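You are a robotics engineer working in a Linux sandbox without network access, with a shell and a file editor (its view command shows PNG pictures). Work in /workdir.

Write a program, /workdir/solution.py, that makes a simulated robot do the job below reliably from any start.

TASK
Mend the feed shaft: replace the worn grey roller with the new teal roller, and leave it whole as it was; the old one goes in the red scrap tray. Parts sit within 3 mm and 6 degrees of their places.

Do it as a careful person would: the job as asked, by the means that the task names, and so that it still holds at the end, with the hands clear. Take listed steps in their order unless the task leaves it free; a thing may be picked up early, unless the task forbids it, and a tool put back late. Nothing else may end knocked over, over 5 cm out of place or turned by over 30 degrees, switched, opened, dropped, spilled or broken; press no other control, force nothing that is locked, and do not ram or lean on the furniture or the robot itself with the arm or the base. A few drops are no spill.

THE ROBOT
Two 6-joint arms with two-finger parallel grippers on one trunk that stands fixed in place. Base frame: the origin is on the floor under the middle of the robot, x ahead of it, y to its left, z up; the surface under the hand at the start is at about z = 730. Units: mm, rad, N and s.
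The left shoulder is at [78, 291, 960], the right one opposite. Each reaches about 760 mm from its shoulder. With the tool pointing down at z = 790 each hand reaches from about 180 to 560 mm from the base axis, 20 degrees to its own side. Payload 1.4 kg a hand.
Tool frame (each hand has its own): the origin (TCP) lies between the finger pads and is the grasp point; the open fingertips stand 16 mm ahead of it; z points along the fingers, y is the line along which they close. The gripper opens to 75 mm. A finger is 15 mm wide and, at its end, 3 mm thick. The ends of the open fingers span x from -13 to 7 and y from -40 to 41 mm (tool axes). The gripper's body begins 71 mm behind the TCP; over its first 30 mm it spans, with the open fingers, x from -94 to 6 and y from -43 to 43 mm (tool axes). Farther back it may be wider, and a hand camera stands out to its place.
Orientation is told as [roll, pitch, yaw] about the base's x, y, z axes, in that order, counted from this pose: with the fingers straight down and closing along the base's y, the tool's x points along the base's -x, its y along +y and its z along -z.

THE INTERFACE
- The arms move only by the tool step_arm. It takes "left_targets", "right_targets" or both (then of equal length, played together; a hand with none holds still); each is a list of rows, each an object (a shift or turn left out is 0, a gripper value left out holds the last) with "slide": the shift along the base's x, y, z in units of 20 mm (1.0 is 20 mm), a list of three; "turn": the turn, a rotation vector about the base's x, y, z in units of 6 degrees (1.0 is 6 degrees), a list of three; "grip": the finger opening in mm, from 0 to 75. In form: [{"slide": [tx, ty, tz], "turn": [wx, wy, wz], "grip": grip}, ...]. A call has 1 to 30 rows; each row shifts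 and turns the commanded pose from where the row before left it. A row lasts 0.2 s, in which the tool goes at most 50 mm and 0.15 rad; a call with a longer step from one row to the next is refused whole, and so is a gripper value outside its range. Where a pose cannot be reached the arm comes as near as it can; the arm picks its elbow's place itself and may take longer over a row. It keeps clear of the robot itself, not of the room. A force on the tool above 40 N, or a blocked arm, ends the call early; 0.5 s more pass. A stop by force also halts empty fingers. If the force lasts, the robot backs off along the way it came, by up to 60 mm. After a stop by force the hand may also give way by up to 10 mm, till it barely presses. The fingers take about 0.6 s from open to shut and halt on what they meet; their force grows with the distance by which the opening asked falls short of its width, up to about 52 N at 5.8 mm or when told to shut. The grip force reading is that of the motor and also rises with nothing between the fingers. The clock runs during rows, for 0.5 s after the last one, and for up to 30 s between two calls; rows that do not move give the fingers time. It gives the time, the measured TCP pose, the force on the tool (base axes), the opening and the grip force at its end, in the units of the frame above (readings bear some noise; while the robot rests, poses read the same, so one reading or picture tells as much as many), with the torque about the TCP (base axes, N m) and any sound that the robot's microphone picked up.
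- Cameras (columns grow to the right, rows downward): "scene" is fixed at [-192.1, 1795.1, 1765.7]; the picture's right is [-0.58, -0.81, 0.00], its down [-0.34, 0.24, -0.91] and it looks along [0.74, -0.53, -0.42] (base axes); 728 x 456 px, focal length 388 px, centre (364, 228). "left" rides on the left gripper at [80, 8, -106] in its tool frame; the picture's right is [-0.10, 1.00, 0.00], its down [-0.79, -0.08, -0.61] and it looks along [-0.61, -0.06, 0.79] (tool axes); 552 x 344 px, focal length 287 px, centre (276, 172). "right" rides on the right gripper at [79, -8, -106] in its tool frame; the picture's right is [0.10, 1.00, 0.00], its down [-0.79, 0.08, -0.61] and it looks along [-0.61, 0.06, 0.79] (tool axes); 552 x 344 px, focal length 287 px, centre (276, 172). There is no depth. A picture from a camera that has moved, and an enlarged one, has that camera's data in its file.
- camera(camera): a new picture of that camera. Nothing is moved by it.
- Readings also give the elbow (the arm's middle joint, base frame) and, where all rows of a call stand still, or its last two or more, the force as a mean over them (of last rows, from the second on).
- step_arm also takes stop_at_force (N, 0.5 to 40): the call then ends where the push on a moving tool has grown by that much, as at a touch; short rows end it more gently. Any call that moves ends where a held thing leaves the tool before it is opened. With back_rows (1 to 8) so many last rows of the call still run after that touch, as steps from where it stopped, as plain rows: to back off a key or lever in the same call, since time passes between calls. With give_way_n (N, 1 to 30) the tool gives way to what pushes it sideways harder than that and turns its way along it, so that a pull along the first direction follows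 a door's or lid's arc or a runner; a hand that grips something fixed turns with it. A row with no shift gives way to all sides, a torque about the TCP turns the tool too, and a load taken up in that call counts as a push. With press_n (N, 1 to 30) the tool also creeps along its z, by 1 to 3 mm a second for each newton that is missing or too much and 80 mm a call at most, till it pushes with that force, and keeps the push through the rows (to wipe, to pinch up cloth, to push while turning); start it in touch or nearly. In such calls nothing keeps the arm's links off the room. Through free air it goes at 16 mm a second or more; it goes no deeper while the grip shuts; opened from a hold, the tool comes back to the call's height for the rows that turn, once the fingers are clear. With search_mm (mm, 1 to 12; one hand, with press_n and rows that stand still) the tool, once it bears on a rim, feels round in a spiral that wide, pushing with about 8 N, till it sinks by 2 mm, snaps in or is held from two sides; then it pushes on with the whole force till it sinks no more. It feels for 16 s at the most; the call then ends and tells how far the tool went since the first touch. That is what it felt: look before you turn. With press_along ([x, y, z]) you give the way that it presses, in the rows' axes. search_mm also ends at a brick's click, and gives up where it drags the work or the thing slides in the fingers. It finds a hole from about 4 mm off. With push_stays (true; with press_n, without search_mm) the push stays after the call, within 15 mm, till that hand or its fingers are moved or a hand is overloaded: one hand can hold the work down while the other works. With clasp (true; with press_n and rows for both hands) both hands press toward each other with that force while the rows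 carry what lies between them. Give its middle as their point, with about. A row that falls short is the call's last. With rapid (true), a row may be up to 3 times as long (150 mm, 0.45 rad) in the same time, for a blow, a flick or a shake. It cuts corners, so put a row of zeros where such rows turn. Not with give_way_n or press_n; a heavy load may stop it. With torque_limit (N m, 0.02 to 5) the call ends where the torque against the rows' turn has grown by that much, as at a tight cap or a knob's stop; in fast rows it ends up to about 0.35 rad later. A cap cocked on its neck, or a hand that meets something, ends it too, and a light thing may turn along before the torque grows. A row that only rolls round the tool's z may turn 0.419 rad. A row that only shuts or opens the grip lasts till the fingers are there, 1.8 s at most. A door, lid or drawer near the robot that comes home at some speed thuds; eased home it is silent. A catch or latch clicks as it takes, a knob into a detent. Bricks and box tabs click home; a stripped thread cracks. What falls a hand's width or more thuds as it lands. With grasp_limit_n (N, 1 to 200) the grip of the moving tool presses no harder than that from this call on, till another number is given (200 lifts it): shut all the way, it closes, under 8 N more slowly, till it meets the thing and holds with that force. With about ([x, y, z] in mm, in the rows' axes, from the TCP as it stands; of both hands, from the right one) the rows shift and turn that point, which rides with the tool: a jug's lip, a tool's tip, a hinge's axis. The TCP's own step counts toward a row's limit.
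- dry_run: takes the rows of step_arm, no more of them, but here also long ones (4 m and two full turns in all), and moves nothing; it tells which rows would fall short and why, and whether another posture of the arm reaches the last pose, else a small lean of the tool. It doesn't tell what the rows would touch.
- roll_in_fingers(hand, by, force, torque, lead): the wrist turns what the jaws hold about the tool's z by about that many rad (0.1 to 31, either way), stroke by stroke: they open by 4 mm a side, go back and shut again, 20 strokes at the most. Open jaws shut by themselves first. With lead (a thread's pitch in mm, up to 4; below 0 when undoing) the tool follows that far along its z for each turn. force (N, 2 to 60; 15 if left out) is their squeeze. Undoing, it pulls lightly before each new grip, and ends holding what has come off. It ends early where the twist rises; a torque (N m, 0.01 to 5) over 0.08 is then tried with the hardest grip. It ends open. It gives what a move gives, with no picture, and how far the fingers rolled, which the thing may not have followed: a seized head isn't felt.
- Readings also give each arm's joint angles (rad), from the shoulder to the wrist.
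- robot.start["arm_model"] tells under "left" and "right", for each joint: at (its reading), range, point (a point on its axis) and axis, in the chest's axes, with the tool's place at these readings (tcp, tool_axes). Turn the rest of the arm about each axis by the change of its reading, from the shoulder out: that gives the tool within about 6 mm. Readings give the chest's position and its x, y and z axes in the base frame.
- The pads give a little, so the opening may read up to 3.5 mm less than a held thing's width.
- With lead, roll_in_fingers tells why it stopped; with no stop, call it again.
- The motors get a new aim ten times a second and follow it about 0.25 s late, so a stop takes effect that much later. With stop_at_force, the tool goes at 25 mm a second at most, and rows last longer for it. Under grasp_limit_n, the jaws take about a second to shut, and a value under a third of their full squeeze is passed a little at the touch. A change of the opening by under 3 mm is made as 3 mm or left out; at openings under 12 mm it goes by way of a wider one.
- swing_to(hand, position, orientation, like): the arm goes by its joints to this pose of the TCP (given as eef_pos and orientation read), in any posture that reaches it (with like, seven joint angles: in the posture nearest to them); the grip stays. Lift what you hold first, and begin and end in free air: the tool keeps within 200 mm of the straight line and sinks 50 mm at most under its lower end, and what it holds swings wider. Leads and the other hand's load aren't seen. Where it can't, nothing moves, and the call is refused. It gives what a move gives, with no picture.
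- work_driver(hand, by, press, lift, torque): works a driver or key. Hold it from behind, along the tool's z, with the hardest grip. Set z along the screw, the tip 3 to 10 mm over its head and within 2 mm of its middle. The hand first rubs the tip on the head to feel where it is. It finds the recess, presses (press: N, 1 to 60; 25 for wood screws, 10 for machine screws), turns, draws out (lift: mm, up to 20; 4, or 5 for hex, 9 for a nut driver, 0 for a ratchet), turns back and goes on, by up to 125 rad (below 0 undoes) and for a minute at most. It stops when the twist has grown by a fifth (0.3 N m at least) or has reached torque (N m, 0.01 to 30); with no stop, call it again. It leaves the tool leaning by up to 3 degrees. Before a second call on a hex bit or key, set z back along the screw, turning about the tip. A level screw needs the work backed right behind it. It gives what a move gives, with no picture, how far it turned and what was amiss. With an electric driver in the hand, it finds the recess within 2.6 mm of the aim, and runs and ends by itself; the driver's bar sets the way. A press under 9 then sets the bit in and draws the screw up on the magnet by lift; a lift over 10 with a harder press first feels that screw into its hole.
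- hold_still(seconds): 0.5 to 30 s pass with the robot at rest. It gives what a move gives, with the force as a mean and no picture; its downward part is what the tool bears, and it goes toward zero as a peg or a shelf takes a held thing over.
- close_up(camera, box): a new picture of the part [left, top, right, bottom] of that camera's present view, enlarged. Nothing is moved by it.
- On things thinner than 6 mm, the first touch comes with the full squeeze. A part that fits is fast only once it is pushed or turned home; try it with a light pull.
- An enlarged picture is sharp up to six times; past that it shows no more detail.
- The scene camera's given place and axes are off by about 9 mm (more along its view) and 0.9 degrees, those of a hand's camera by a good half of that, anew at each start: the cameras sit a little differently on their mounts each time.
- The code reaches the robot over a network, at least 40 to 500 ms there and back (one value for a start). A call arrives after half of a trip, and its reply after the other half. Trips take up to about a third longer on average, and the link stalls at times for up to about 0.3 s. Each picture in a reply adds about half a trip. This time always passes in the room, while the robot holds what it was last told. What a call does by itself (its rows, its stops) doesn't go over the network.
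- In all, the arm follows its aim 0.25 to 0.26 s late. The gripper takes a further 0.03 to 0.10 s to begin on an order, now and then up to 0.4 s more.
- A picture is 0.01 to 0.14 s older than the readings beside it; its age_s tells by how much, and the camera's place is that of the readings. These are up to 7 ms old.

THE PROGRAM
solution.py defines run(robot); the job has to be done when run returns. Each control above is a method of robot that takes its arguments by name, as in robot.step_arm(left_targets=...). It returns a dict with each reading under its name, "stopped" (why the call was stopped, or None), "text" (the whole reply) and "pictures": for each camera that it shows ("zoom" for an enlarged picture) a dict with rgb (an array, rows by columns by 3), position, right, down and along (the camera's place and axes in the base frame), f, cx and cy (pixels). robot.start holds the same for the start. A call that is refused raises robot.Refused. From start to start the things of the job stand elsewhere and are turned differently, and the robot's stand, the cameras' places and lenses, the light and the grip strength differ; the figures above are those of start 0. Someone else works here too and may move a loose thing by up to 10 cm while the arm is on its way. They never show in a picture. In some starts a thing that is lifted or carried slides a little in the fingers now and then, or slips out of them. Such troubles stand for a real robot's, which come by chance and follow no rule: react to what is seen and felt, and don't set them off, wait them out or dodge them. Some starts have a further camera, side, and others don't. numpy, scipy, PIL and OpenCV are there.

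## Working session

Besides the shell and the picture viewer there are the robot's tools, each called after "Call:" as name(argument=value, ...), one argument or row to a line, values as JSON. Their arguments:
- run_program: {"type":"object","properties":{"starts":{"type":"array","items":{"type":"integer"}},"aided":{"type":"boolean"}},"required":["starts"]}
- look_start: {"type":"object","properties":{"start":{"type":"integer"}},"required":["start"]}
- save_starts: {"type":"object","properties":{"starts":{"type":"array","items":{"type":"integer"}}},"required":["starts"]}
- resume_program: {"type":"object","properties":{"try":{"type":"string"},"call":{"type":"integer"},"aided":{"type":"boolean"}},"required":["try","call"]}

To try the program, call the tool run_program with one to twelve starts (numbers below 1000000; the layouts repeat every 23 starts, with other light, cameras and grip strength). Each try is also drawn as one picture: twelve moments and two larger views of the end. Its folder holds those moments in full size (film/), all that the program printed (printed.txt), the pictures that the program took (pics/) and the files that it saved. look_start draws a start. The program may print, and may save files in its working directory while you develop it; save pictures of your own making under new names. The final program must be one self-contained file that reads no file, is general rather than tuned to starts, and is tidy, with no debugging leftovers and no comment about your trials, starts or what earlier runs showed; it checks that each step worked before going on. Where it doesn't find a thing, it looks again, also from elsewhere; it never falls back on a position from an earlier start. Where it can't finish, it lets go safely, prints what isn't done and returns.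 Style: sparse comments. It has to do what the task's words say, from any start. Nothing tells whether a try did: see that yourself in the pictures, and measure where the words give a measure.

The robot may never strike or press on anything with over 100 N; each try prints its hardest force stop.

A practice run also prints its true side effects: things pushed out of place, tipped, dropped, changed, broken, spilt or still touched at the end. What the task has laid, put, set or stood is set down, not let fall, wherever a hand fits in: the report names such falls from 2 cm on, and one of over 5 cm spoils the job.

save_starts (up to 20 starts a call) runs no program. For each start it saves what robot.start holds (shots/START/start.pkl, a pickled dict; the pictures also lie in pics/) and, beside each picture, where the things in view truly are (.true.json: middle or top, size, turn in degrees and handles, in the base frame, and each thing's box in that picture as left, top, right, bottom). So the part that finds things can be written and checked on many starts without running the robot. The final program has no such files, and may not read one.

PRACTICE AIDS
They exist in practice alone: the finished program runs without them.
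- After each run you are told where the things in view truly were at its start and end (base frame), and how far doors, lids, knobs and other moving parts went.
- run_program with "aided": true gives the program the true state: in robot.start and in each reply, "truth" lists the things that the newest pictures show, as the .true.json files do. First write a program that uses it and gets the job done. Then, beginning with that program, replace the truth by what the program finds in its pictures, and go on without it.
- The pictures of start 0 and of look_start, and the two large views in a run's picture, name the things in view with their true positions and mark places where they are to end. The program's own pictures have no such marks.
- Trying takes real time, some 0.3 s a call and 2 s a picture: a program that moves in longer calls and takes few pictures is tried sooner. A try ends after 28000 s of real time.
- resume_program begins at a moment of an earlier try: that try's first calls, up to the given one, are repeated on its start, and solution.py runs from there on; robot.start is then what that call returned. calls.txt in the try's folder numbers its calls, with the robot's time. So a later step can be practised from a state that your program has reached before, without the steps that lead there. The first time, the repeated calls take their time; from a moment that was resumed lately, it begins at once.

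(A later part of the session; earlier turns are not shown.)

```bash
cd /workdir; cat src/e_cell.py src/f_plan.py
```

```text
class Cell:
    """What is known of the table, and the ways to find it out."""

    def __init__(self, robot):
        self.sounds = ["snap"]  # the cap's snaps and pops so far; it starts out fast
        self.hands = self.left, self.right = Hand(robot, "left", self.sounds), Hand(robot, "right", self.sounds)
        self.left.other, self.right.other = self.right, self.left
        self.stand = self.tray = self.table = None
        self.stack = [WORN] + MENDED[1:]
        self.places, self.last_seen = {}, {}
        self.tried, self.avoided = [], []  # places searched in vain, and places where something was in the way
        self.setbacks = 0

    @property
    def variation(self):
        """From -1 to 1, another after each setback, so that a second look is from elsewhere."""
        return np.sin(2.4 * self.setbacks)

    @property
    def cap_fast(self):
        return self.sounds[-1] == "snap"

    def seat(self, part, height=None):
        return self.stand * Pose(UP * (part.seat if height is None else height))

    def scan(self):
        """Pictures of the whole table, as (hand, shot)."""
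        scans = []
        for hand in self.hands:
            side = np.sign(hand.shoulder[1])
            for yaw, pitch in ((15, 3), (25, 28), (-15, 20)):
                place = [290, side * (190 + 50 * self.variation), TABLE + 260]
                hand.travel(Pose(place, attitude(rad(-side * yaw), rad(pitch))))
                scans.append((hand, hand.shoot()))
        return scans

    def past_stand(self, view):
        """The view, told that the stand hides what lies behind it."""
        return view.without(grid((22, 22), (22, 22), (68, 68)) + self.stand.p + 68 * UP)

    def survey(self):
        scans = self.scan()
        middle, reach = np.array([500, 0, TABLE]), (210, 360)
        for place in search([hand.view(shot) for hand, shot in scans], unkeyed(assembly(self.stack)), middle, reach):
            sightings = self.calibrate(place)
            if sightings:
                break
        else:
            raise Trouble("the feed shaft wasn't found")
        close = [hand.view(shot) for hand, shot, _ in sightings]
        self.turn_stand(close, [hand.drift(shot.q) * shot.read * stand for hand, shot, stand in sightings])
        views = [self.past_stand(hand.view(shot)) for hand, shot in scans]
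        self.table = TableMap(views + [self.past_stand(view) for view in close], self.stand)
        self.tray = self.tray_in(views, middle)
        for point in self.candidates(views, NEW)[:1]:
            self.last_seen[NEW] = point

    def calibrate(self, place):
        """Looks at the stand from several sides and calibrates both arms on it."""
        shape, sightings = unkeyed(assembly(self.stack)), []
        for hand in self.hands:
            shots, stand = [], Pose(place)
            for pitch, turn, back, height in ((8, 0, 130, 170), (29, 29, 110, 120), (46, 0, 130, 90),
                                              (29, -29, 110, 120), (29, 0, 90, 130)):
                yaw = hand.yaw_to(stand.p) + rad(turn + 10 * self.variation)
                goal = Pose(stand.p + height * UP - back * heading(yaw), attitude(yaw, rad(pitch)))
                if not hand.arm.reaches(goal, 0.05):
                    continue
                hand.move(goal) if shots else hand.travel(goal)
                shot = hand.shoot(stand(60 * UP), 210)
                found = track(hand.view(shot), shape, stand, 25 if shots else 55, (30, 30, 0.1, 0.01), 0.06)
                if found:
                    shots.append(shot)
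                    stand = found
                elif not shots:
                    break
            if len(shots) < 3:
                return None
            hand.calibrate_mount(shots)
            for shot in shots:
                found = track(hand.view(shot), shape, stand, 25, (30, 30, 0.1, 0.01), 0.06)
                sightings += [(hand, shot, shot.read.inv * found)] if found else []
        place, error = calibrate_joints(self.hands, sightings, place)
        if error > 1.5:
            raise Trouble("the views of the shaft don't agree")
        self.stand = Pose(place)
        return sightings

    def turn_stand(self, views, poses):
        """Finds which way the shaft's flat faces from the flat of the roller on it."""
        shape = assembly(self.stack)
        poses = [Pose(pose.p, swing(UP, pose.axis)) for pose in poses]
        turn = best_turn(views, [s if s.radius > s.flat > 5 else s._replace(edges="") for s in shape], poses)
        fits = [fit([view], shape, pose * upright(UP * 0, turn), (3, 3, 0.02, 0.2)) for view, pose in zip(views, poses)]
        self.stand = upright(self.stand.p, turn + np.median([wrap(found.pose.yaw - turn) for found in fits]))

    def unknown_ground(self, points):
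        """Which points are over something other than table, board or tray that may be tall, being far enough off."""
        far = norm(points[:, :2]) > norm(self.stand.p[:2]) - 20
        return far & self.table.foreign[self.table.index(points)] & ~self.over_tray(points, 40)

    def over_tray(self, points, margin):
        tray = np.inf if self.tray is None else self.tray
        return norm((points - tray)[..., :2]) < 60 + margin

    def clear_above(self, points):
        return not (self.unknown_ground(points) & (points[:, 2] < TABLE + 285)).any()

    def face(self, hand, point, turn=0.0, distance=330):
        """Brings the hand's camera to bear on a point from above, if it can."""
        for away in (distance, 410, 490):
            for pose in hand.viewpoints(point, away, rad(turn + 12 * self.variation)):
                if self.clear_above(pose(gripper_points(75))):
                    hand.travel(pose)
                    return True
        return False

    def sight_stand(self, hand):
        """Updates the stand's pose from a new picture, which it returns."""
        view = hand.look(self.stand(62 * UP), 175)
        found = track(view, assembly(self.stack), upright([*self.stand.p[:2], TABLE], self.stand.yaw), 10,
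                      (5, 3, 0.01, 0.001))
        if not found:
            raise Trouble("the shaft isn't where it was")
        self.stand = found
        return view

    def seated(self, view, part):
        solids = [solid for solid in part.solids if solid.edges != "o"]
        found = fit([view], solids, hunt(view, solids, self.seat(part), 2), (0.5, 1.5, 0.001, 0.05))
        near = norm(found.pose.p - self.seat(part).p) < 4
        return near and found.quality > 0.4 and colour_share(view, solids, found.pose)[0] > 0.5

    def find_stand(self):
        """Finds the stand again, and whether a missing part has come down its shaft."""
        hand, shape, old = self.left, unkeyed(assembly(self.stack)), np.r_[self.stand.p[:2], TABLE]
        views, poses = [], []
        for turn in (25, -25):
            self.face(hand, self.stand(70 * UP), turn, 290)
            places = [self.stand.p] if poses else [old] + search([hand.look()], shape, old, (120, 120), 2)
            for place in places:
                view = hand.look(place + 62 * UP, 190)
                found = track(view, shape, upright(place, self.stand.yaw), 12, (10, 2, 0.01, 0.001))
                if found:
                    self.stand, views, poses = found, views + [view], poses + [found]
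                    break
        if not poses:
            raise Trouble("the feed shaft wasn't found again")
        if self.stack and norm(self.stand.p - old) > 8:
            self.turn_stand(views, poses)
        for part in [WORN] + MENDED:
            if self.is_lost(part) and part.seat == MENDED[len(self.stack) % 5].seat and self.seated(views[-1], part):
                self.stack.append(part)

    def is_lost(self, part):
        return part not in [*self.stack, *self.places, self.left.load, self.right.load]

    @staticmethod
    def tray_in(views, near):
        """The middle of the scrap tray, from the view that shows it most completely."""
        best = (0.35, None)
        for view in views:
            pixels = blob(view, "red", near)
            if pixels is not None:
                points = view.at_height(pixels, TABLE + 20)[:, :2].astype(np.float32)
                centre, sides, _ = cv2.minAreaRect(points)
                best = min(best, (np.abs(np.array(sides) / 128 - 1).max(), np.r_[centre, TABLE + 4]), key=lambda b: b[0])
        return best[1]

    def find_tray(self, hand):
        tray = self.tray
        for _ in range(3):
            if tray is None:
                tray = self.tray_in([owner.view(shot) for owner, shot in self.scan()], self.stand.p)
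            if tray is not None and self.face(hand, tray, distance=380):
                expected, tray = tray, self.tray_in([hand.look()], tray)
                if tray is not None and norm(tray - expected) < 25:
                    self.tray = tray
                    return
        raise Trouble("the scrap tray wasn't found")

    def candidates(self, views, part):
        """Where the part may lie, the likeliest first."""
        cells = (grid((270, 3), (570, 3), (0, 1)) + [470, 0, TABLE]).reshape(181, -1, 3)
        weights = 1.0 * (norm(cells - self.stand.p) > 30)
        weights *= np.min([norm((cells - hand.shoulder)[..., :2]) for hand in self.hands], 0) < 690
        if part.colour not in HUES:
            known = [place(other.corners) for other, place in self.places.items()] + [self.stand(corners_of(STAND))]
            views = [reduce(View.without, known, view) for view in views]
            room, board = self.table.at(cells)
            weights *= np.where(self.over_tray(cells, 55) | (board > -12), 1, np.clip(room / 24, 0.05, 1))
            weights *= np.clip((norm(cells - self.stand.p) - 45) / 25, 0, 1)
        for point in self.tried:
            weights[norm((cells - point)[..., :2]) < 25] *= 0.3
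        if part in self.last_seen:
            weights /= 1 + (norm((cells - self.last_seen[part])[..., :2]) / 200) ** 2
        return likely_places(views, part, cells + (part.middle + 2 * UP), weights)

    def two_views(self, point):
        """Close views of a point from different sides, as (hand, view)."""
        for hand, turn in product(sorted(self.hands, key=lambda hand: norm(hand.shoulder - point)), (-30, 30)):
            if self.face(hand, point, turn):
                view = self.past_stand(hand.look(point, 110))
                if view.shows(point[None])[0]:
                    yield hand, view

    def inspect(self, part, point):
        """Notes the part's pose if two views show it near the point."""
        for _ in range(2):
            views = list(islice(self.two_views(point), 2))
            found = recognise([view for _, view in views], part, point) if len(views) == 2 else None
            if found is None or not -12 < part.foot(found)[2] - TABLE < 26:
                return False
            expected, point = point, found(part.middle)
            if norm(point - expected) < 18:
                break
        if part is GEAR and stands(found):
            view = views[-1][0].look(point, 50)
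            found = track(view, unkeyed(part.solids), found, 5, (3, 1, 0.001, 0.001))
            if not found:
                return False
            found = found * upright(0 * UP, best_turn([view], part.solids, [found]))
        self.places[part] = found
        return True

    def find(self, part):
        """Looks for a part where it was last seen, then all over the table."""
        if part in self.last_seen and self.inspect(part, self.last_seen[part]):
            return
        views = [self.past_stand(hand.view(shot)) for hand, shot in self.scan()]
        for point in self.candidates(views, part):
            if self.inspect(part, point):
                return self.tried.clear()
            self.tried.append(point)
        raise Trouble(f"the {part.name} wasn't found")

    def lose(self, part, point):
        self.places.pop(part, None)
        self.last_seen[part] = np.r_[point[:2], TABLE + 4] + part.middle
OPENING = 20  # how much wider than a part the fingers open

# the tool's pose in the part's frame, the part's width there, and a penalty for being off square
Grasp = namedtuple("Grasp", "tool width skew")


def grasps(part):
    """The ways of holding an upright part by its sides."""
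    radius, flat = part.body.radius, part.body.flat

    def grasp(yaw, width, centre=0.0, skew=0.0):
        return Grasp(tip_at([centre, 0, part.hold] - 3 * heading(yaw), yaw, part.pitch), width, skew)

    if not part.flatted:
        return [grasp(yaw, 2 * radius) for yaw in rad(np.arange(0, 360, 10))]
    return ([grasp(rad(end + skew), 2 * radius, skew=rad(abs(skew)) / 4)
             for end in (0, 180) for skew in (-22, -11, 0, 11, 22)]
            + [grasp(rad(yaw), radius + flat, (flat - radius) / 2) for yaw in (-90, 90)])


def loose_grasps(part, place):
    """The ways of taking a part by its sides or ends however it lies, with the fingertips just clear of the surface."""
    floor, middle = part.foot(place)[2], UP * (part.body.low + part.body.high) / 2
    lean = bearing(place.axis if abs(place.axis[2]) < 0.99 else place.R[:, 0])
    for yaw, pitch in product(lean + rad(np.arange(0, 360, 10)), rad([52, 45, 36, 25, 10, -10, -25])):
        axes = attitude(yaw, pitch)
        across = axes[:, 1] @ place.R
        if not 0.1 < abs(across[2]) < 0.995:
            extent = (part.corners - middle) @ across
            tool = Pose(place(middle + across * (extent.max() + extent.min()) / 2) - 9 * axes[:, 2], axes)
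            tool += UP * max(floor + 2.5 - tool([TIP, TIP * [-1, 1, 1]])[:, 2].min(), 0)
            on_corner = part.flatted and 0.38 < abs(across[0]) < 0.99
            yield Grasp(place.inv * tool, np.ptp(extent), min(3 * abs(across[2]), 0.5) + 0.6 * on_corner)


def release_pitches(part, held, standing):
    """Tool pitches at which a part that is let go ends standing, or else on its side, as (its lean, pitch)."""
    if abs(held.axis[1]) > 0.7:
        return [] if standing else [(0, rad(25)), (0, rad(10))]
    level, options = np.arctan2(-held.axis[0], -held.axis[2]), set()
    turns, leeway = ((0, 180)[:1 + part.reversible], 25) if standing else ((-90, 90), 7 if part is GEAR else 18)
    for best, (low, high) in product(wrap(level + rad(turns)), rad([(-38, 56), (-32, 50), (-26, 44), (-20, 38)])):
        options.add((abs(best - np.clip(best, low, high)), np.clip(best, low, high)))
    return sorted(option for option in options if option[0] < rad(leeway))


def facing(tool):
    """The yaw of a tool pose."""
    return bearing(tool.R[:, 1]) - np.pi / 2


def strain(hand, tool, lean=0.0):
    """How far a tool pose is turned from the arm's easiest yaw."""
    return abs(wrap(facing(tool) - hand.yaw_to(tool.p) - lean))


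def stretch(hand, spots, yaws, pitch):
    """How far tool poses at these spots and yaws lie outside the arm's comfortable range."""
    ways = np.stack([np.cos(yaws), np.sin(yaws)], -1)
    wrist, camera = (spots[:, None, :2] + ways * (attitude(0, pitch) @ point)[0] for point in (WRIST, CAMERA))
    away = norm(wrist - hand.shoulder[:2])
    return np.max([away - 480 - 130 * min(pitch, 0), 240 - away, 240 - camera[..., 0], 0 * away], 0) / 40


def settled(part, axes):
    """How a part comes to rest when it is let go so turned."""
    if part.reversible and axes[2, 2] < 0:
        axes = axes * [1, -1, -1]
    return swing(axes[:, 2], UP) @ axes if axes[2, 2] > 0.7 else axes


class Planner(Cell):
    def touches(self, points, margin, part=None):
        """Which points come within a margin of the loose things other than a part."""
        hit = self.over_tray(points, 8 + margin) & (points[:, 2] < TABLE + 38) & (part is not WORN)
        for other, place in self.places.items():
            if other is not part:
                near = norm((points - place(other.middle))[:, :2]) < other.body.radius + margin
                hit |= near & (points[:, 2] < place(other.corners)[:, 2].max() + 4 + margin)
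        return hit

    def fits(self, hand, tool, gap, part, landing=False):
        """Whether the hand can come down to a pose without touching anything but the part; a landing needs more room."""
        if strain(hand, tool) > rad(80) or norm((tool.p - hand.other.home.p)[:2]) < 225:
            return False
        points, margin = tool(gripper_points(round(gap))), max(7 - 2 * self.setbacks, 1) + 5 * landing
        height = points[:, 2] - TABLE
        apart = norm((points - self.stand.p)[:, :2]) - margin
        hit = (height < -4) | (apart < 22) & (height < 140 + margin) | (apart < 46) & (height < 20 + margin)
        hit |= self.touches(points, margin, part) & ~(self.over_tray(points, -12) & self.over_tray(tool.p[None], -12))
        room, board = self.table.at(points)
        if landing:
            hit |= (room < 4) & (board > -24) & (height < BOARD) | self.unknown_ground(points)
            hit |= self.table.foreign[self.table.index(points)] & (height < 38)
        else:
            hit |= (board > 0) & (height < BOARD - 3 - self.setbacks)
            hit |= self.unknown_ground(points) & (norm(points[:, :2]) > norm(tool.p[:2]) + 70)
        return (not hit.any() and hand.arm.reaches(tool, 0.14 if landing else 0.1)
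                and hand.arm.reaches(tool + 60 * UP, 0.09 if landing else 0.05))

    def spots(self, part):
        """Free places on the table or the board, the handiest first."""
        spots = self.stand.p + grid((260, 14), (420, 14), (0, 1))
        room, board = self.table.at(spots)
        spots[:, 2] = TABLE + BOARD * (board > 0)
        room, apart = np.maximum(room, board - 4), norm(spots - self.stand.p)
        good = (room > part.body.radius + 16) & (apart > 88) & ~self.over_tray(spots, 35)
        good &= (norm(spots[:, :2]) < norm(self.stand.p[:2]) + 40) | (board > 0)
        for other, place in self.places.items():
            if other is not part:
                good &= norm((spots - place(other.middle))[:, :2]) > max(56 - 4 * self.setbacks, 44)
        for point in self.avoided:
            good &= norm((spots - point)[:, :2]) > 45
        cost = apart - 3 * np.minimum(room, 55) + 0.3 * np.abs(norm((spots - self.left.shoulder)[:, :2]) - 450)
        return spots[good][np.argsort(cost[good])]

    def landings(self, hand, part, held, gap, pitch, spots):
        """Poses at which the hand, so pitched, can let go of a part that sits thus in its fingers."""
        options = sorted(product(range(len(spots)), range(-60, 61, 10)), key=lambda pair: pair[0] + pair[1] ** 2 / 50)
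        for index, turn in options:
            spot = spots[index]
            place = part.resting(spot, attitude(hand.yaw_to(spot) + rad(turn), pitch) @ held.R)
            if self.fits(hand, place * held.inv, gap + OPENING, part, landing=len(spots) > 1):
                yield place

    def shaft_grasps(self, part, hands):
        """The hands and grasps that suit a part on the shaft, the easiest first."""
        options = []
        for hand, grasp in product(hands, grasps(part)):
            lean = -np.sign(hand.shoulder[1]) * rad(10 + 15 * self.variation)
            options.append((strain(hand, self.seat(part) * grasp.tool, lean) + grasp.skew, hand, grasp))
        for cost, hand, grasp in sorted(options, key=lambda option: option[0]):
            tools = [self.seat(part, height) * grasp.tool for height in (part.seat, SHAFT_TOP + 30)]
            tools.append(tools[0] - 50 * heading(facing(tools[0])))
            if cost < rad(52) and all(hand.arm.reaches(tool) for tool in tools):
                yield hand, grasp

    def suiting(self, part):
        """The hands and grasps with which a part may go on to where it belongs."""
        if part is WORN:
            return [(self.left, grasp) for grasp in grasps(part)]
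        return list(self.shaft_grasps(part, self.hands if part is NEW else [self.left]))

    def taker(self, part, place, suiting, limit=70):
        """The first of these hands and grasps that can take the part where it stands, and the part's pose."""
        options = [(hand, grasp, place) for hand, grasp in suiting if stands(place)]
        if not part.keyed:
            options = [(hand, grasp, upright(place.p, hand.yaw_to(place.p) + rad(turn) - facing(grasp.tool)))
                       for hand, grasp, _ in options[:1] for turn in sorted(range(-70, 71, 10), key=abs)]
        for most, (hand, grasp, place) in product((40, limit), options):
            tool = place * grasp.tool
            if strain(hand, tool) < rad(most) and self.fits(hand, tool, grasp.width + OPENING, part):
                return hand, grasp, place
        return None

    def next_effort(self, part, axes, suiting, spots, yaws):
        """How awkward the next grasp is after letting go at each spot and yaw; axes is the part's turn at yaw zero."""
        standing = axes[2, 2] > 0.7
        if not standing:
            ways = [(hand, yaws + bearing(-end * axes[:, 2]), 0)
                    for hand in self.hands for end in (1, -1)[:1 + part.reversible]]
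        elif part.keyed:
            ways = [(hand, yaws + facing(Pose(R=axes) * grasp.tool), grasp.skew) for hand, grasp in suiting]
        else:
            ways = [(self.left, 0 * yaws + self.left.yaw_to(spots)[:, None], 0)]
        return np.min([wrap(yaw - hand.yaw_to(spots)[:, None]) ** 2 + skew
                       + stretch(hand, spots, yaw, part.pitch if standing else rad(45)) for hand, yaw, skew in ways], 0)

    def relays(self, part, source, suiting, standing):
        """The ways to move a part and leave it standing, or else lying, as (hand, grasp, landing); the easiest first."""
        spots, turns, options = self.spots(part), rad(np.arange(-70, 71, 10)), []
        spots = np.vstack([spots[:30:2], spots[30::3]])
        crowding = np.linspace(0, 0.4, len(spots))[:, None]
        for hand, grasp in product(self.hands, loose_grasps(part, source)):
            tool, pitches = source * grasp.tool, release_pitches(part, grasp.tool.inv, standing)
            if not pitches or not self.fits(hand, tool, grasp.width + OPENING, part):
                continue
            effort = 0.5 * strain(hand, tool) ** 2 + grasp.skew + 0.2 * abs(tool.axis[2] + 0.8) + crowding + 0.5 * turns ** 2
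            yaws = hand.yaw_to(spots)[:, None] + turns
            for lean, pitch in pitches:
                axes = settled(part, attitude(0, pitch) @ grasp.tool.inv.R)
                costs = effort + 2 * (lean + stretch(hand, spots, yaws, pitch))
                costs += self.next_effort(part, axes, suiting, spots, yaws)
                options += [(row.min(), hand, grasp, spot, yaw[row.argmin()], pitch)
                            for row, spot, yaw in zip(costs, spots, yaws)]
        for _, hand, grasp, spot, yaw, pitch in sorted(options, key=lambda option: option[0])[:6000]:
            place = part.resting(spot, attitude(yaw, pitch) @ grasp.tool.inv.R)
            if self.fits(hand, place * grasp.tool, grasp.width + OPENING, part, landing=True):
                yield hand, grasp, place

    def plan_relay(self, part):
        """A hand, grasp and landing after which the part can be taken where it belongs, or at least be stood up."""
        source, suiting = self.places[part], self.suiting(part)
        for standing in (True, False):
            first, tried = None, [source]
            for hand, grasp, place in islice(self.relays(part, source, suiting, standing), 400):
                rest = part.resting(part.foot(place), settled(part, place.R))
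                if len(tried) > 30 or any(alike(rest, other, 25, 0.15) for other in tried):
                    continue
                if self.taker(part, rest, suiting, 55) if standing else any(self.relays(part, rest, suiting, True)):
                    return hand, grasp, place
                first, tried = first or (hand, grasp, place), tried + [rest]
            if first:
                return first
        raise Trouble(f"the {part.name} is out of reach")

    def holding_pose(self, hand):
        """Where the hand's shut fingertips press on the stand's foot from the side."""
        for turn, pitch in product((0, 12, -10, 24, 36), (55, 45)):
            yaw = hand.yaw_to(self.stand.p) + rad(turn)
            axes = attitude(yaw, rad(pitch), rad(-90))
            tool = Pose(self.stand.p + (BASE_TOP + 2) * UP - 19 * heading(yaw) - 16 * axes[:, 2], axes)
            if hand.arm.reaches(tool, 0.05) and not self.touches((tool - 12 * heading(yaw))(gripper_points(0)), 8).any():
                return tool
        raise Trouble("the stand can't be held down")

    def lookouts(self, hand, tools, gap):
        """Poses from which the other hand sees the shaft's tip from the side, clear of this one at these poses."""
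        taken = KDTree(np.vstack([tool(gripper_points(round(gap))) for tool in tools]))
        links, arm = KDTree(np.vstack([hand.arm.skeleton(tool) for tool in tools])), hand.other.arm
        for distance, spread, pitch in product((310, 350, 400), (75, 65, 85, 55, 100, 45), (28, 22, 38, 14)):
            yaw = facing(tools[0]) + np.sign(hand.shoulder[1]) * rad(spread)
            pose = looking_at(self.stand.p + 75 * UP, distance, yaw, rad(pitch), rad(40))
            points = pose(gripper_points(75))
            if (taken.query(points)[0].min() > 25 and self.clear_above(points) and arm.reaches(pose, 0.05)
                    and links.query(arm.skeleton(pose))[0].min() > 125):
                yield pose
```

```bash
cd /workdir; cat src/g_job.py; cat devlib.py exp.py build.sh
```

```text
class Job(Planner):
    def __init__(self, robot):
        super().__init__(robot)
        self.watched = False

    @staticmethod
    def fit_load(hand, view, start):
        """The load may slide between the pads; it is taken to have swung there only where that is plain."""
        spread = (3, 3, 0.001, 0.03 if hand.load.flatted else 0.001)
        steady = fit([view], hand.load.solids, start, spread)
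        swung = fit([view], hand.load.solids, steady.pose, spread, hinge=hand.pose.R[:, 1])
        plain = norm(swung.pose.axis - steady.pose.axis) > rad(4) and swung.evidence > steady.evidence + 0.08 * steady.count
        return swung if plain else steady

    def see_load(self, hand):
        """Measures how the load sits in the fingers."""
        part, tool = hand.load, hand.pose
        view = hand.look((tool * hand.seen)(part.middle), 80)
        best, most = tool * hand.seen, 0
        for turn, reach in [(0, 5)] + [(turn, 20) for turn in range(-40, 41, 8)]:
            pose = tool * Pose(TIP / 2, spin([0, rad(turn), 0])) * Pose(-TIP / 2) * hand.seen
            shifts = grid((reach, 0.7), (0.7, 0.7), (reach, 0.7)) @ tool.R.T
            found = self.fit_load(hand, view, pose + shifts[match(view, part.solids, pose, shifts).argmax()])
            moved = norm(found.pose(part.middle) - tool(hand.seen(part.middle)))
            evidence = found.evidence - found.count * (0.1 + moved / 100 + abs(turn) / 300)
            if evidence > most and (moved < 6 or colour_share(view, part.solids, found.pose)[0] > 0.5):
                best, most = found.pose, evidence
                if reach == 5 and found.quality > 0.55:
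                    break
        hand.seen = hand.held = tool.inv * best

    def sight(self, hand, part):
        """Updates the pose of a loose part from close by, and tells whether it is still there."""
        place = self.places[part]
        view = hand.look(place(part.middle), 100)
        turn = 0.1 if part.flatted or abs(place.axis[2]) < 0.9 else 0.001
        found = track(view, part.solids, place, 22, (8, 1.5, 0.002, turn))
        if found and (part is not GEAR or norm(found.p - place.p) < 8):
            self.places[part] = found
        else:
            self.lose(part, (found or place)(part.middle))
        return part in self.places

    def pick(self, hand, part, grasp):
        hand.grip(grasp.width + OPENING)
        hand.travel(self.places[part] * grasp.tool + 45 * UP)
        if not self.sight(hand, part):
            raise Trouble(f"the {part.name} isn't where it was")
        place = self.places[part]
        tool = place * grasp.tool
        self.lose(part, place(part.middle))
        hand.move(tool + 32 * UP, step=12)
        hand.approach(tool, 10 * UP)
        hand.close_on(part, place, grasp.width)
        hand.move(tool + 40 * UP, step=12)
        self.see_load(hand)

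    def lower(self, hand, place, clearance):
        """Lowers the load from a clearance above the place, and lets go once it bears on something."""
        part, axes = hand.load, hand.carrying(place).R
        hand.travel(hand.carrying(place) + (clearance + 20) * UP)
        self.see_load(hand)
        if not stands(place):
            place = part.resting(part.foot(place), axes @ hand.held.R)
        hand.move(hand.carrying(place) + clearance * UP, step=5)
        if hand.touch_down(hand.carrying(place)) > 14:
            self.avoided.append(place(part.middle))
            raise Trouble(f"something is in the way of the {part.name}")
        self.places[part] = part.resting(part.foot(hand.pose * hand.held), settled(part, place.R))
        hand.grip(hand.gap + OPENING)
        hand.move(hand.pose + 48 * UP, step=15)

    def set_down(self, hand, place):
        part = hand.load
        self.lower(hand, place, 12)
        if not (stands(place) and self.sight(hand, part)):
            self.lose(part, place(part.middle))
            self.find(part)

    def park(self, hand):
        part = hand.load
        for _, pitch in release_pitches(part, hand.held, True) + release_pitches(part, hand.held, False) + [(0, rad(25))]:
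            for place in self.landings(hand, part, hand.held, hand.gap, pitch, self.spots(part)):
                return self.set_down(hand, place)
        raise Trouble(f"there is no room for the {part.name}")

    def fetch(self, part):
        """Picks a part up in a way that suits where it belongs, standing it elsewhere first if need be."""
        for _ in range(5):
            taker = self.taker(part, self.places[part], self.suiting(part))
            if taker:
                hand, grasp, self.places[part] = taker
                self.pick(hand, part, grasp)
                return hand
            hand, grasp, place = self.plan_relay(part)
            self.pick(hand, part, grasp)
            self.set_down(hand, place)
        raise Trouble(f"the {part.name} can't be taken the right way round")

    def hold_stand(self, hand):
        """Brings the shut fingertips onto the stand's foot and returns their pose."""
        tool = self.holding_pose(hand)
        way = heading(bearing(tool.axis))
        hand.grip(0)
        hand.travel(tool + (90 * UP - 60 * way), alone=False)
        hand.approach(tool + 3 * UP, 8 * UP - 12 * way, 2)
        for force in (5, 15):
            hand.move(tool, push=-force * UP, step=5, learn=0)
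        return tool

    def free_stand(self, hand, tool):
        way = heading(bearing(tool.axis))
        hand.move(tool + 3 * UP, step=5)
        hand.move(tool + (10 * UP - 15 * way), tool + (90 * UP - 90 * way))
        hand.grip(75)
        hand.withdraw()

    def pull_cap(self, hand, holding):
        tool = hand.pose
        for force in range(4, 56, 3):
            if force % 9 == 4 and hand.other.force[2] < 28:
                hand.other.move(holding, push=-(24 + force / 2) * UP, step=5, learn=0)
            hand.move(tool + force / 6 * UP, push=force * UP, step=3, learn=0, rest=2)
            if hand.pose.p[2] - tool.p[2] > 12:
                return self.sounds.append("pop")
        raise Trouble("the cap doesn't come off")

    def reach_for(self, part):
        """Brings the left hand's open fingers up to the topmost part on the shaft, and returns their grasp."""
        for hand, grasp in self.shaft_grasps(part, [self.left]):
            hand.grip(grasp.width + OPENING)
            tool = self.seat(part) * grasp.tool
            hand.travel(tool - 50 * heading(facing(tool)))
            self.sight_stand(hand)
            return grasp
        raise Trouble("the shaft is out of reach")

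    def take_hold(self, part, grasp):
        tool = self.seat(part) * grasp.tool
        self.left.approach(tool, -12 * heading(facing(tool)))
        self.left.close_on(part, self.seat(part), grasp.width)
        self.stack.pop()

    def take_off(self, part):
        """Lifts the topmost part off the shaft with the left hand; for the cap, the right one holds the stand down."""
        hand, grasp = self.left, self.reach_for(part)
        if part is CAP:
            holding = self.hold_stand(hand.other)
            self.sight_stand(hand)
            self.take_hold(part, grasp)
            self.pull_cap(hand, holding)
            hand.move(hand.carrying(self.seat(part, SHAFT_TOP + 35)), step=10)
            self.free_stand(hand.other, holding)
        else:
            self.take_hold(part, grasp)
            hand.slide(hand.carrying(self.seat(part, SHAFT_TOP + 12)))
            hand.move(hand.carrying(self.seat(part, SHAFT_TOP + 35)), step=10)
        return hand

    def scrap(self, hand):
        self.find_tray(hand)
        self.see_load(hand)
        for _, pitch in release_pitches(WORN, hand.held, True) + release_pitches(WORN, hand.held, False):
            for place in self.landings(hand, WORN, hand.held, hand.gap, pitch, [self.tray]):
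                self.lower(hand, place, 34)
                return self.find_tray(hand)
        raise Trouble("the tray is out of reach")

    @property
    def scrapped(self):
        return (WORN in self.places and self.tray is not None
                and norm((self.places[WORN](WORN.middle) - self.tray)[:2]) < 50)

    def load_on_stand(self, hand):
        return self.stand.inv * hand.pose * hand.held

    def correction(self, view, part, place):
        """What puts a camera right against the stand; the part at its place hides some of that."""
        view, shape = view.without(place(part.corners)), assembly(self.stack)
        found = fit([view], shape, hunt(view, shape, self.stand, 6), (2, 1, 0.004, 0.002), prior=self.stand)
        if found.quality < 0.3:
            raise Trouble("the shaft isn't where it was")
        return self.stand * found.pose.inv

    def gauge(self, hand):
        """Measures where the load is beside the shaft's tip, with both cameras."""
        part, place = hand.load, hand.pose * hand.seen
        view = hand.look(place.p - 20 * UP, 150)
        correction = self.correction(view, part, place)
        place = correction * place
        if self.watched:
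            side_view = hand.other.look(self.stand(75 * UP), 175)
            side_view.camera = self.correction(side_view, part, place) * side_view.camera
            place = cross_check(correction(view.camera.p), side_view, part, place)
        hand.held = Pose(hand.pose.inv(place.p), hand.seen.R)

    def align(self, hand, turn):
        """Brings the load's bore over the shaft's tip."""
        def above(height):
            return hand.carrying(self.seat(hand.load, SHAFT_TOP + height) * upright(0 * UP, turn))

        hand.move(hand.pose + UP * max(SHAFT_TOP + 8 - self.load_on_stand(hand).p[2], 0), above(14), step=5)
        self.see_load(hand)
        hand.move(above(9), step=4)
        self.gauge(hand)
        for _ in range(4):
            hand.approach(above(4), 8 * UP, tries=1)
            self.gauge(hand)
            off = self.load_on_stand(hand)
            if norm(off.p[:2]) < 1.7 and norm(off.axis[:2]) < 0.035:
                return

    def threaded(self, hand):
        """Whether the shaft is in the load's bore; the cap goes on so little that only sight can tell."""
        if hand.load is CAP:
            self.see_load(hand)
            self.gauge(hand)
        aside, height = (3, CAP.seat + 4.5) if hand.load is CAP else (8, SHAFT_TOP - 12)
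        off = self.load_on_stand(hand).p
        return norm(off[:2]) < aside and off[2] < height

    def thread(self, hand):
        part = hand.load
        for turn in (0, 0, 9, -9, 18, -18) if part.keyed else (0, 0, 0):
            self.align(hand, rad(turn))
            hand.feel_down(5, search_mm=3.5)
            if self.threaded(hand):
                return
        raise Trouble(f"the {part.name} doesn't go onto the shaft")

    def push_cap(self, hand, tool, most):
        """Pushes ever harder till the cap snaps home, then works it round in case it is down but cocked."""
        pushes = [(force, 0 * UP) for force in range(4, most + 1, 4)]
        pushes += [(12, 3 * heading(facing(tool) + way)) for way in rad([0, 90, 180, 270, 0])]
        for force, aside in pushes:
            if not self.cap_fast and hand.pose.p[2] > tool.p[2] - 18:
                hand.move(tool + (aside - force / 8 * UP), push=-force * UP, step=3, learn=0, rest=2)
        hand.move(hand.pose + 3 * UP, step=3, learn=0)

    def sink(self, hand):
        """Lowers a threaded load to its seat; where it binds, a lighter grip lets it line up with the shaft."""
        for attempt in range(4):
            depth = self.load_on_stand(hand).p[2] - hand.load.seat
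            if depth < 3:
                return
            if attempt:
                hand.squeeze(20)
                hand.rock(hand.carrying(self.seat(hand.load, hand.load.seat + depth + 2)), UP, rad(3))
            hand.feel_down(5 + attempt, depth)

    def leave_on_shaft(self, hand):
        """Seats a threaded load, lets go, backs away and looks whether it sits as it should."""
        part = hand.load
        if part is CAP:
            self.push_cap(hand, hand.carrying(self.seat(part)), 24)
        else:
            self.sink(hand)
        self.lose(part, self.stand.p)
        hand.grip(hand.gap + OPENING)
        hand.move(hand.pose + (3 * UP - 50 * heading(facing(hand.pose))), step=15)
        if not self.seated(self.sight_stand(hand), part):
            raise Trouble(f"the {part.name} isn't on its seat")
        self.stack.append(part)

    def watch(self, hand, lookout):
        try:
            hand.travel(lookout, alone=False)
        except Trouble:
            return False
        self.sight_stand(hand)
        return True

    def put_on(self, hand):
        tools = [hand.carrying(self.seat(hand.load, height)) for height in (SHAFT_TOP + 28, SHAFT_TOP, hand.load.seat)]
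        hand.travel(tools[0])
        hand.other.grip(75)
        lookouts = islice(self.lookouts(hand, tools, hand.gap + OPENING), 3)
        self.watched = any(self.watch(hand.other, lookout) for lookout in lookouts)
        if not self.watched:
            hand.other.withdraw()
        self.thread(hand)
        self.leave_on_shaft(hand)

    def press_on_top(self):
        hand, top = self.left, (CAP.seat + CAP.length + 2) * UP
        yaw = hand.yaw_to(self.stand.p)
        pitch = next((pitch for pitch in rad([15, 22, 30]) if hand.arm.reaches(tip_at(self.stand(top + 50 * UP), yaw, pitch))),
                     rad(36))
        hand.travel(tip_at(self.stand(top + 25 * UP), yaw, pitch) - 25 * heading(yaw))
        hand.grip(0)
        self.sight_stand(hand)
        tool = tip_at(self.stand(top), yaw, pitch) + 0.5 * heading(yaw)
        hand.approach(tool + 3 * UP, 9 * UP)
        self.push_cap(hand, tool, 36)
        hand.move(tool + 2 * UP, tool + 25 * UP, step=5)
        hand.grip(75)

    def press_by_sides(self):
        self.take_hold(CAP, self.reach_for(CAP))
        self.leave_on_shaft(self.left)

    def fasten_cap(self):
        for press in (self.press_on_top, self.press_by_sides) * 2:
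            if not self.cap_fast:
                press()
        if not self.cap_fast:
            self.take_off(CAP)
            raise Trouble("the cap doesn't snap home")

    def retreat(self, hand):
        """Gets the hand clear of whatever it was at; a load on the shaft stays there."""
        if hand.lost_load:
            self.lose(hand.load, hand.pose.p)
            hand.load = None
        if hand.load and (self.cap_fast if hand.load is CAP else self.threaded(hand)):
            self.leave_on_shaft(hand)
        tool = hand.pose
        if not hand.load and self.stand and norm((tool.p - self.stand.p)[:2]) < 45 and tool.p[2] < TABLE + 145:
            hand.move(tool + 4 * UP, tool + (10 * UP - 60 * unit(tool.axis * [1, 1, 0])), step=8, learn=0)
        hand.move(hand.pose + UP * max(TABLE + 185 - hand.pose.p[2], 0), step=15, learn=0)
        if not hand.load:
            hand.grip(75)

    def recover(self):
        for hand in self.hands:
            self.retreat(hand)
        if self.table:
            self.find_stand()
            for hand in self.hands:
                if part := hand.load:
                    self.park(hand)
                    if part is GEAR:
                        self.lose(GEAR, self.places[GEAR].p)  # its key is to be found anew

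    def step(self):
        """Does the next thing, and tells whether the job is done."""
        if not self.table:
            self.survey()
        elif lost := [part for part in [WORN] + MENDED if self.is_lost(part)]:
            self.find(lost[0])
        elif WORN in self.stack[-1:]:
            self.scrap(self.take_off(WORN))
        elif WORN in self.stack:
            self.park(self.take_off(self.stack[-1]))
        elif not self.scrapped:
            self.scrap(self.fetch(WORN))
        elif self.stack != MENDED:
            self.put_on(self.fetch(MENDED[len(self.stack)]))
        elif not self.cap_fast:
            self.fasten_cap()
        else:
            return self.check()
        return False

    def check(self):
        """A last look at the shaft and the tray."""
        self.find_stand()
        tray = self.tray
        self.find_tray(self.left)
        if norm(self.tray - tray) > 15:
            self.lose(WORN, self.tray)
        return self.scrapped

    def left_undone(self):
        if not self.scrapped:
            yield "the worn roller isn't in the scrap tray"
        for part in MENDED:
            if part not in self.stack:
                yield f"the {part.name} isn't on the shaft"
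        if CAP in self.stack and not self.cap_fast:
            yield "the cap isn't pressed home"

    def work(self):
        troubled = False
        while self.setbacks < 12:
            try:
                if troubled:
                    self.recover()
                troubled = False
                if self.step():
                    return
            except Trouble as trouble:
                print("Setback:", trouble)
                self.setbacks += 1
                troubled = True

    def finish(self):
        """Puts down whatever is still held and takes the hands clear."""
        for action, hand in product((self.retreat, self.park) * 3 + (Hand.withdraw,), self.hands):
            try:
                if hand.load or action != self.park:
                    action(hand)
            except Trouble as trouble:
                print("Setback:", trouble)


def run(robot):
    job = Job(robot)
    job.work()
    job.finish()
    undone = list(job.left_undone())
    print("Not done: " + "; ".join(undone) if undone else "Done: the shaft is mended and the worn roller scrapped.")
import pickle, time
np.set_printoptions(precision=2, suppress=True, linewidth=200)


def overlay(view, shape, pose, s=1, reach=2.5):
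    im = cv2.resize((255 * (view.rgb[..., ::-1] / 255.) ** .7).astype('u1'), None, fx=s, fy=s, interpolation=cv2.INTER_CUBIC)
    P, T, _ = seen_edges(view, shape, pose, 3 * view.grain(pose.p))
    if len(P):
        q, n, w = view.edges(pose(P), T @ pose.R.T, reach); u = view.project(pose(P)); e = ((u - q) * n).sum(1)
        for a, b, c in zip(u, e, w):
            cv2.circle(im, tuple(np.round((a + .5) * s - .5).astype(int).tolist()), 1 if s > 1 else 0, (0, 255, 0) if abs(b) < 1 and c > .3 else (0, 0, 255), -1)
    return im


def sheet(ims, out, cols=3):
    h = max(i.shape[0] for i in ims); w = max(i.shape[1] for i in ims)
    M = np.zeros(((len(ims) + cols - 1) // cols * h, cols * w, 3), 'u1')
    for k, i in enumerate(ims):
        M[k // cols * h:k // cols * h + i.shape[0], k % cols * w:k % cols * w + i.shape[1]] = i
    cv2.imwrite(out, M)


def ps(p):
    return '%s tilt %s%s yaw %.0f' % (p.p.round(1), np.degrees(p.axis[:2]).round(1), '' if p.axis[2] > .9 else ' z%.2f' % p.axis[2], np.degrees(p.yaw))


NC, MOST = [0], [560]


class Done(BaseException):
    pass


PARTS = dict(WORN=WORN, NEW=NEW, SPACER=SPACER, FEED=FEED, GEAR=GEAR, CAP=CAP)


def dry(x):
    t = type(x).__name__
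    if t == 'Pose': return ('@P', x.p, x.R)
    if t == 'Part': return ('@T', x.name)
    if t == 'Hand': return ('@H', x.side)
    if t == 'Solid': return ('@O', tuple(x))
    if t == 'TableMap': return ('@M', x.__dict__)
    if t == 'Shot': return ('@S', dry(list(x._replace(picture=dict(x.picture, rgb=None)))))
    if t == 'dict': return {dry(k): dry(v) for k, v in x.items()}
    if t in ('list', 'tuple', 'set'): return type(x)(dry(v) for v in x)
    return x


def wet(x, job=None):
    if type(x) is tuple and x and isinstance(x[0], str) and x[0][:1] == '@':
        if x[0] == '@P': return Pose(*x[1:])
        if x[0] == '@T': return next(p for p in PARTS.values() if p.name == x[1])
        if x[0] == '@H': return getattr(job, x[1])
        if x[0] == '@O': return Solid(*x[1])
        if x[0] == '@M': m = TableMap.__new__(TableMap); m.__dict__.update(x[1]); return m
        if x[0] == '@S':
            s = Shot(*wet(x[1])); s.picture['rgb'] = np.zeros((344, 552, 3), 'u1'); return s
    if type(x) is dict: return {wet(k, job): wet(v, job) for k, v in x.items()}
    if type(x) in (list, tuple, set): return type(x)(wet(v, job) for v in x)
    return x


def state_of(c):
    return [dry({k: v for k, v in o.__dict__.items() if k not in ('robot', 'arm')}) for o in (c, c.left, c.right)]


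class Spy:
    """Records every reply and state. past=(run, n): starts from that run's state after call n; robot None: replays the rest."""
    def __init__(s, robot, past=None):
        s.robot, s.states, s.past = robot, {}, []
        s.Refused = getattr(robot, 'Refused', KeyError)
        if past:
            old = pickle.load(open('/workdir/' + past[0] + '/rec.pkl', 'rb')); n = past[1]
            s.log = old[:n + 1]; s.start = s.thaw(old[0][2]); NC[0] = n
            if robot is None: s.past = old[n + 1:]
            s.job = c = Job(s); s.last = s.thaw(old[n][2])
            if n:
                s.states = {k: v for k, v in pickle.load(open('/workdir/' + past[0] + '/states.pkl', 'rb'))[0].items() if k <= n}
                for o, d in zip((c, c.left, c.right), s.states[n]): o.__dict__.update(wet(d, c))
                c.left.sounds = c.right.sounds = c.sounds
        else:
            s.last = s.start = robot.start; s.log = [('start', {}, s.freeze(s.start))]; NC[0] = 0
            s.job = Job(s)

    def freeze(s, r):
        return dict(r, pictures={k: dict(p, rgb=cv2.imencode('.png', p['rgb'])[1].tobytes()) for k, p in r.get('pictures', {}).items()})

    def thaw(s, r):
        return dict(r, pictures={k: dict(p, rgb=cv2.imdecode(np.frombuffer(p['rgb'], 'u1'), 1)) for k, p in r.get('pictures', {}).items()})

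    def mark(s):
        s.states[NC[0]] = state_of(s.job)

    def save(s):
        pickle.dump(s.log, open('rec.pkl', 'wb'))
        pickle.dump((s.states, [(n, [(v, dry(c), b) for v, c, b in vs], dry(shape), dry(r.pose), r.quality, r.share)
                                for n, vs, shape, r in FITS if not callable(shape)]), open('states.pkl', 'wb'))

    def __getattr__(s, name):
        def call(**kw):
            while s.past and name in ('camera', 'close_up') and s.past[0][0] == 'step_arm':
                s.log.append(s.past.pop(0)); NC[0] += 1; print('  (replay skips a move)')
            if s.past and name == 'step_arm' and s.past[0][0] != name:
                print('  (replay drops a move)'); return s.thaw([x for x in s.log if x[0] == name][-1][2])
            if s.past:
                item = s.past.pop(0); r = s.thaw(item[2])
            elif s.robot is None or NC[0] > MOST[0]:
                raise Done()
            else:
                r = getattr(s.robot, name)(**kw); item = (name, kw, s.freeze(r))
            s.log.append(item); NC[0] += 1; s.last = r
            for p in r.get('pictures', {}).values(): p['call'] = NC[0]
            ex = [l for l in r['text'].split('\n') if l and not l.startswith(('left_', 'right_', 'time_s', 'chest', 'left joints', 'right joints', 'head pan', 'stops so far'))]
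            if name not in ('camera', 'close_up') and (ex or r['stopped']):
                print('  !', NC[0], str(r['stopped'])[:18] if 'as was asked' in str(r['stopped']) else ' | '.join(ex).replace('; the commanded pose is now the measured one', '')[:220], [e for e in ex if 'heard' in e] if 'as was asked' in str(r['stopped']) else '')
            return r
        return call


def marking(cls, *names):
    for name in names:
        def wrapped(s, *a, _f=getattr(cls, name), **k):
            try: return _f(s, *a, **k)
            finally: (s if isinstance(s, Hand) else s.left).robot.mark()
        setattr(cls, name, wrapped)


marking(Hand, 'move', 'grip', 'close_on', 'feel_down', 'shoot')
_view_init = View.__init__


def view_init(s, picture, *a):
    _view_init(s, picture, *a); s.call = picture.get('call')


View.__init__ = view_init


def recorded(body, past=None):
    def run(robot):
        spy = Spy(robot, past); t = time.process_time()
        try:
            body(spy.job)
        except (Done, Trouble) as e:
            import traceback; say('END', repr(e), [f.name for f in traceback.extract_tb(e.__traceback__) if f.name != 'wrapped'][2:])
        finally:
            spy.save(); say('cpu %.0f MB %d' % (time.process_time() - t, __import__('resource').getrusage(0).ru_maxrss / 1024))
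    return run


QUIET = [False]


def say(*a):
    if not QUIET[0]: print('[%d]' % NC[0], *a)


def truth(robot, *names):
    return [(t['name'][-9:], t.get('centre'), t.get('yaw'), t.get('tilt')) for t in robot.last.get('truth', []) if any(n in t['name'] for n in names)]




def show(x):
    if isinstance(x, Pose): return '<' + ps(x) + '>'
    if isinstance(x, Hand): return x.side[0].upper()
    if isinstance(x, Part): return x.name.split()[-2 if 'roller' in x.name else -1]
    if isinstance(x, Grasp): return 'G(yaw %.0f pitch %.0f)' % (np.degrees(facing(x.tool)), np.degrees(np.arccos(-x.tool.axis[2])))
    if isinstance(x, float): return '%.1f' % x
    if isinstance(x, (View, list, tuple)): return type(x).__name__
    return str(x)


FITS = []


def trace(cls, *names, enter=False):
    for name in names:
        def wrapped(s, *a, _f=getattr(cls, name), _n=name, **k):
            if enter: s.left.robot.mark(); say(_n, *map(show, a))
            n = len(FITS); r = _f(s, *a, **k)
            (s if isinstance(s, Hand) else s.left).robot.mark()
            h = next((x for x in (s,) + a if isinstance(x, Hand)), None)
            part = next((x for x in a if isinstance(x, Part)), None)
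            if _n in ('gauge', 'feel_down'): c = h.robot.job; x = show(c.load_on_stand(h))
            elif _n in ('sight', 'inspect'): x = show(s.places.get(part, a[1] if _n == 'inspect' else None))
            elif _n in ('survey', 'find_stand'): x = '%s %s %d' % (show(s.stand), s.tray, len(s.stack))
            elif _n == 'find_tray': x = s.tray
            elif _n == 'see_load': x = show(h.held.inv)
            else: x = ''
            if not enter: say('  ', _n, '' if r is None or isinstance(r, View) else show(r), x, 'q', np.array([f[3].quality for f in FITS[n:]][-3:]), *(['F', h.force.round(0), 'gap', h.gap] if h else []))
            return r
        setattr(cls, name, wrapped)


_fit = fit


def fit(views, shape, *a, **k):
    r = _fit(views, shape, *a, **k); FITS.append((NC[0], [(v.call, v.camera, list(v.blocks)) for v in views], shape, r)); return r
trace(Job, 'pick', 'set_down', 'take_off', 'scrap', 'put_on', 'press_on_top', 'press_by_sides', 'push_cap', 'find', 'recover', 'check', enter=True)
trace(Job, 'see_load', 'sight', 'inspect', 'sight_stand', 'gauge', 'pull_cap', 'hold_stand', 'find_tray', 'seated', 'survey', 'find_stand', 'threaded', 'watch')
trace(Hand, 'touch_down', 'close_on', 'feel_down')


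def body(c):
    c.work(); c.finish(); say('undone', list(c.left_undone()), 'setbacks', c.setbacks)


run = recorded(body)
#!/bin/bash
# usage: build.sh [extra files appended]
cd /workdir
python3 - "$@" <<'PY'
import sys,glob
parts=[open(f).read().strip('\n') for f in sorted(glob.glob('src/*.py'))]
open('lib.py','w').write('\n\n\n'.join(parts)+'\n')
open('solution.py','w').write('\n\n\n'.join(parts+[open(f).read().strip('\n') for f in sys.argv[1:]])+'\n')
PY
python3 -c "import solution"
```

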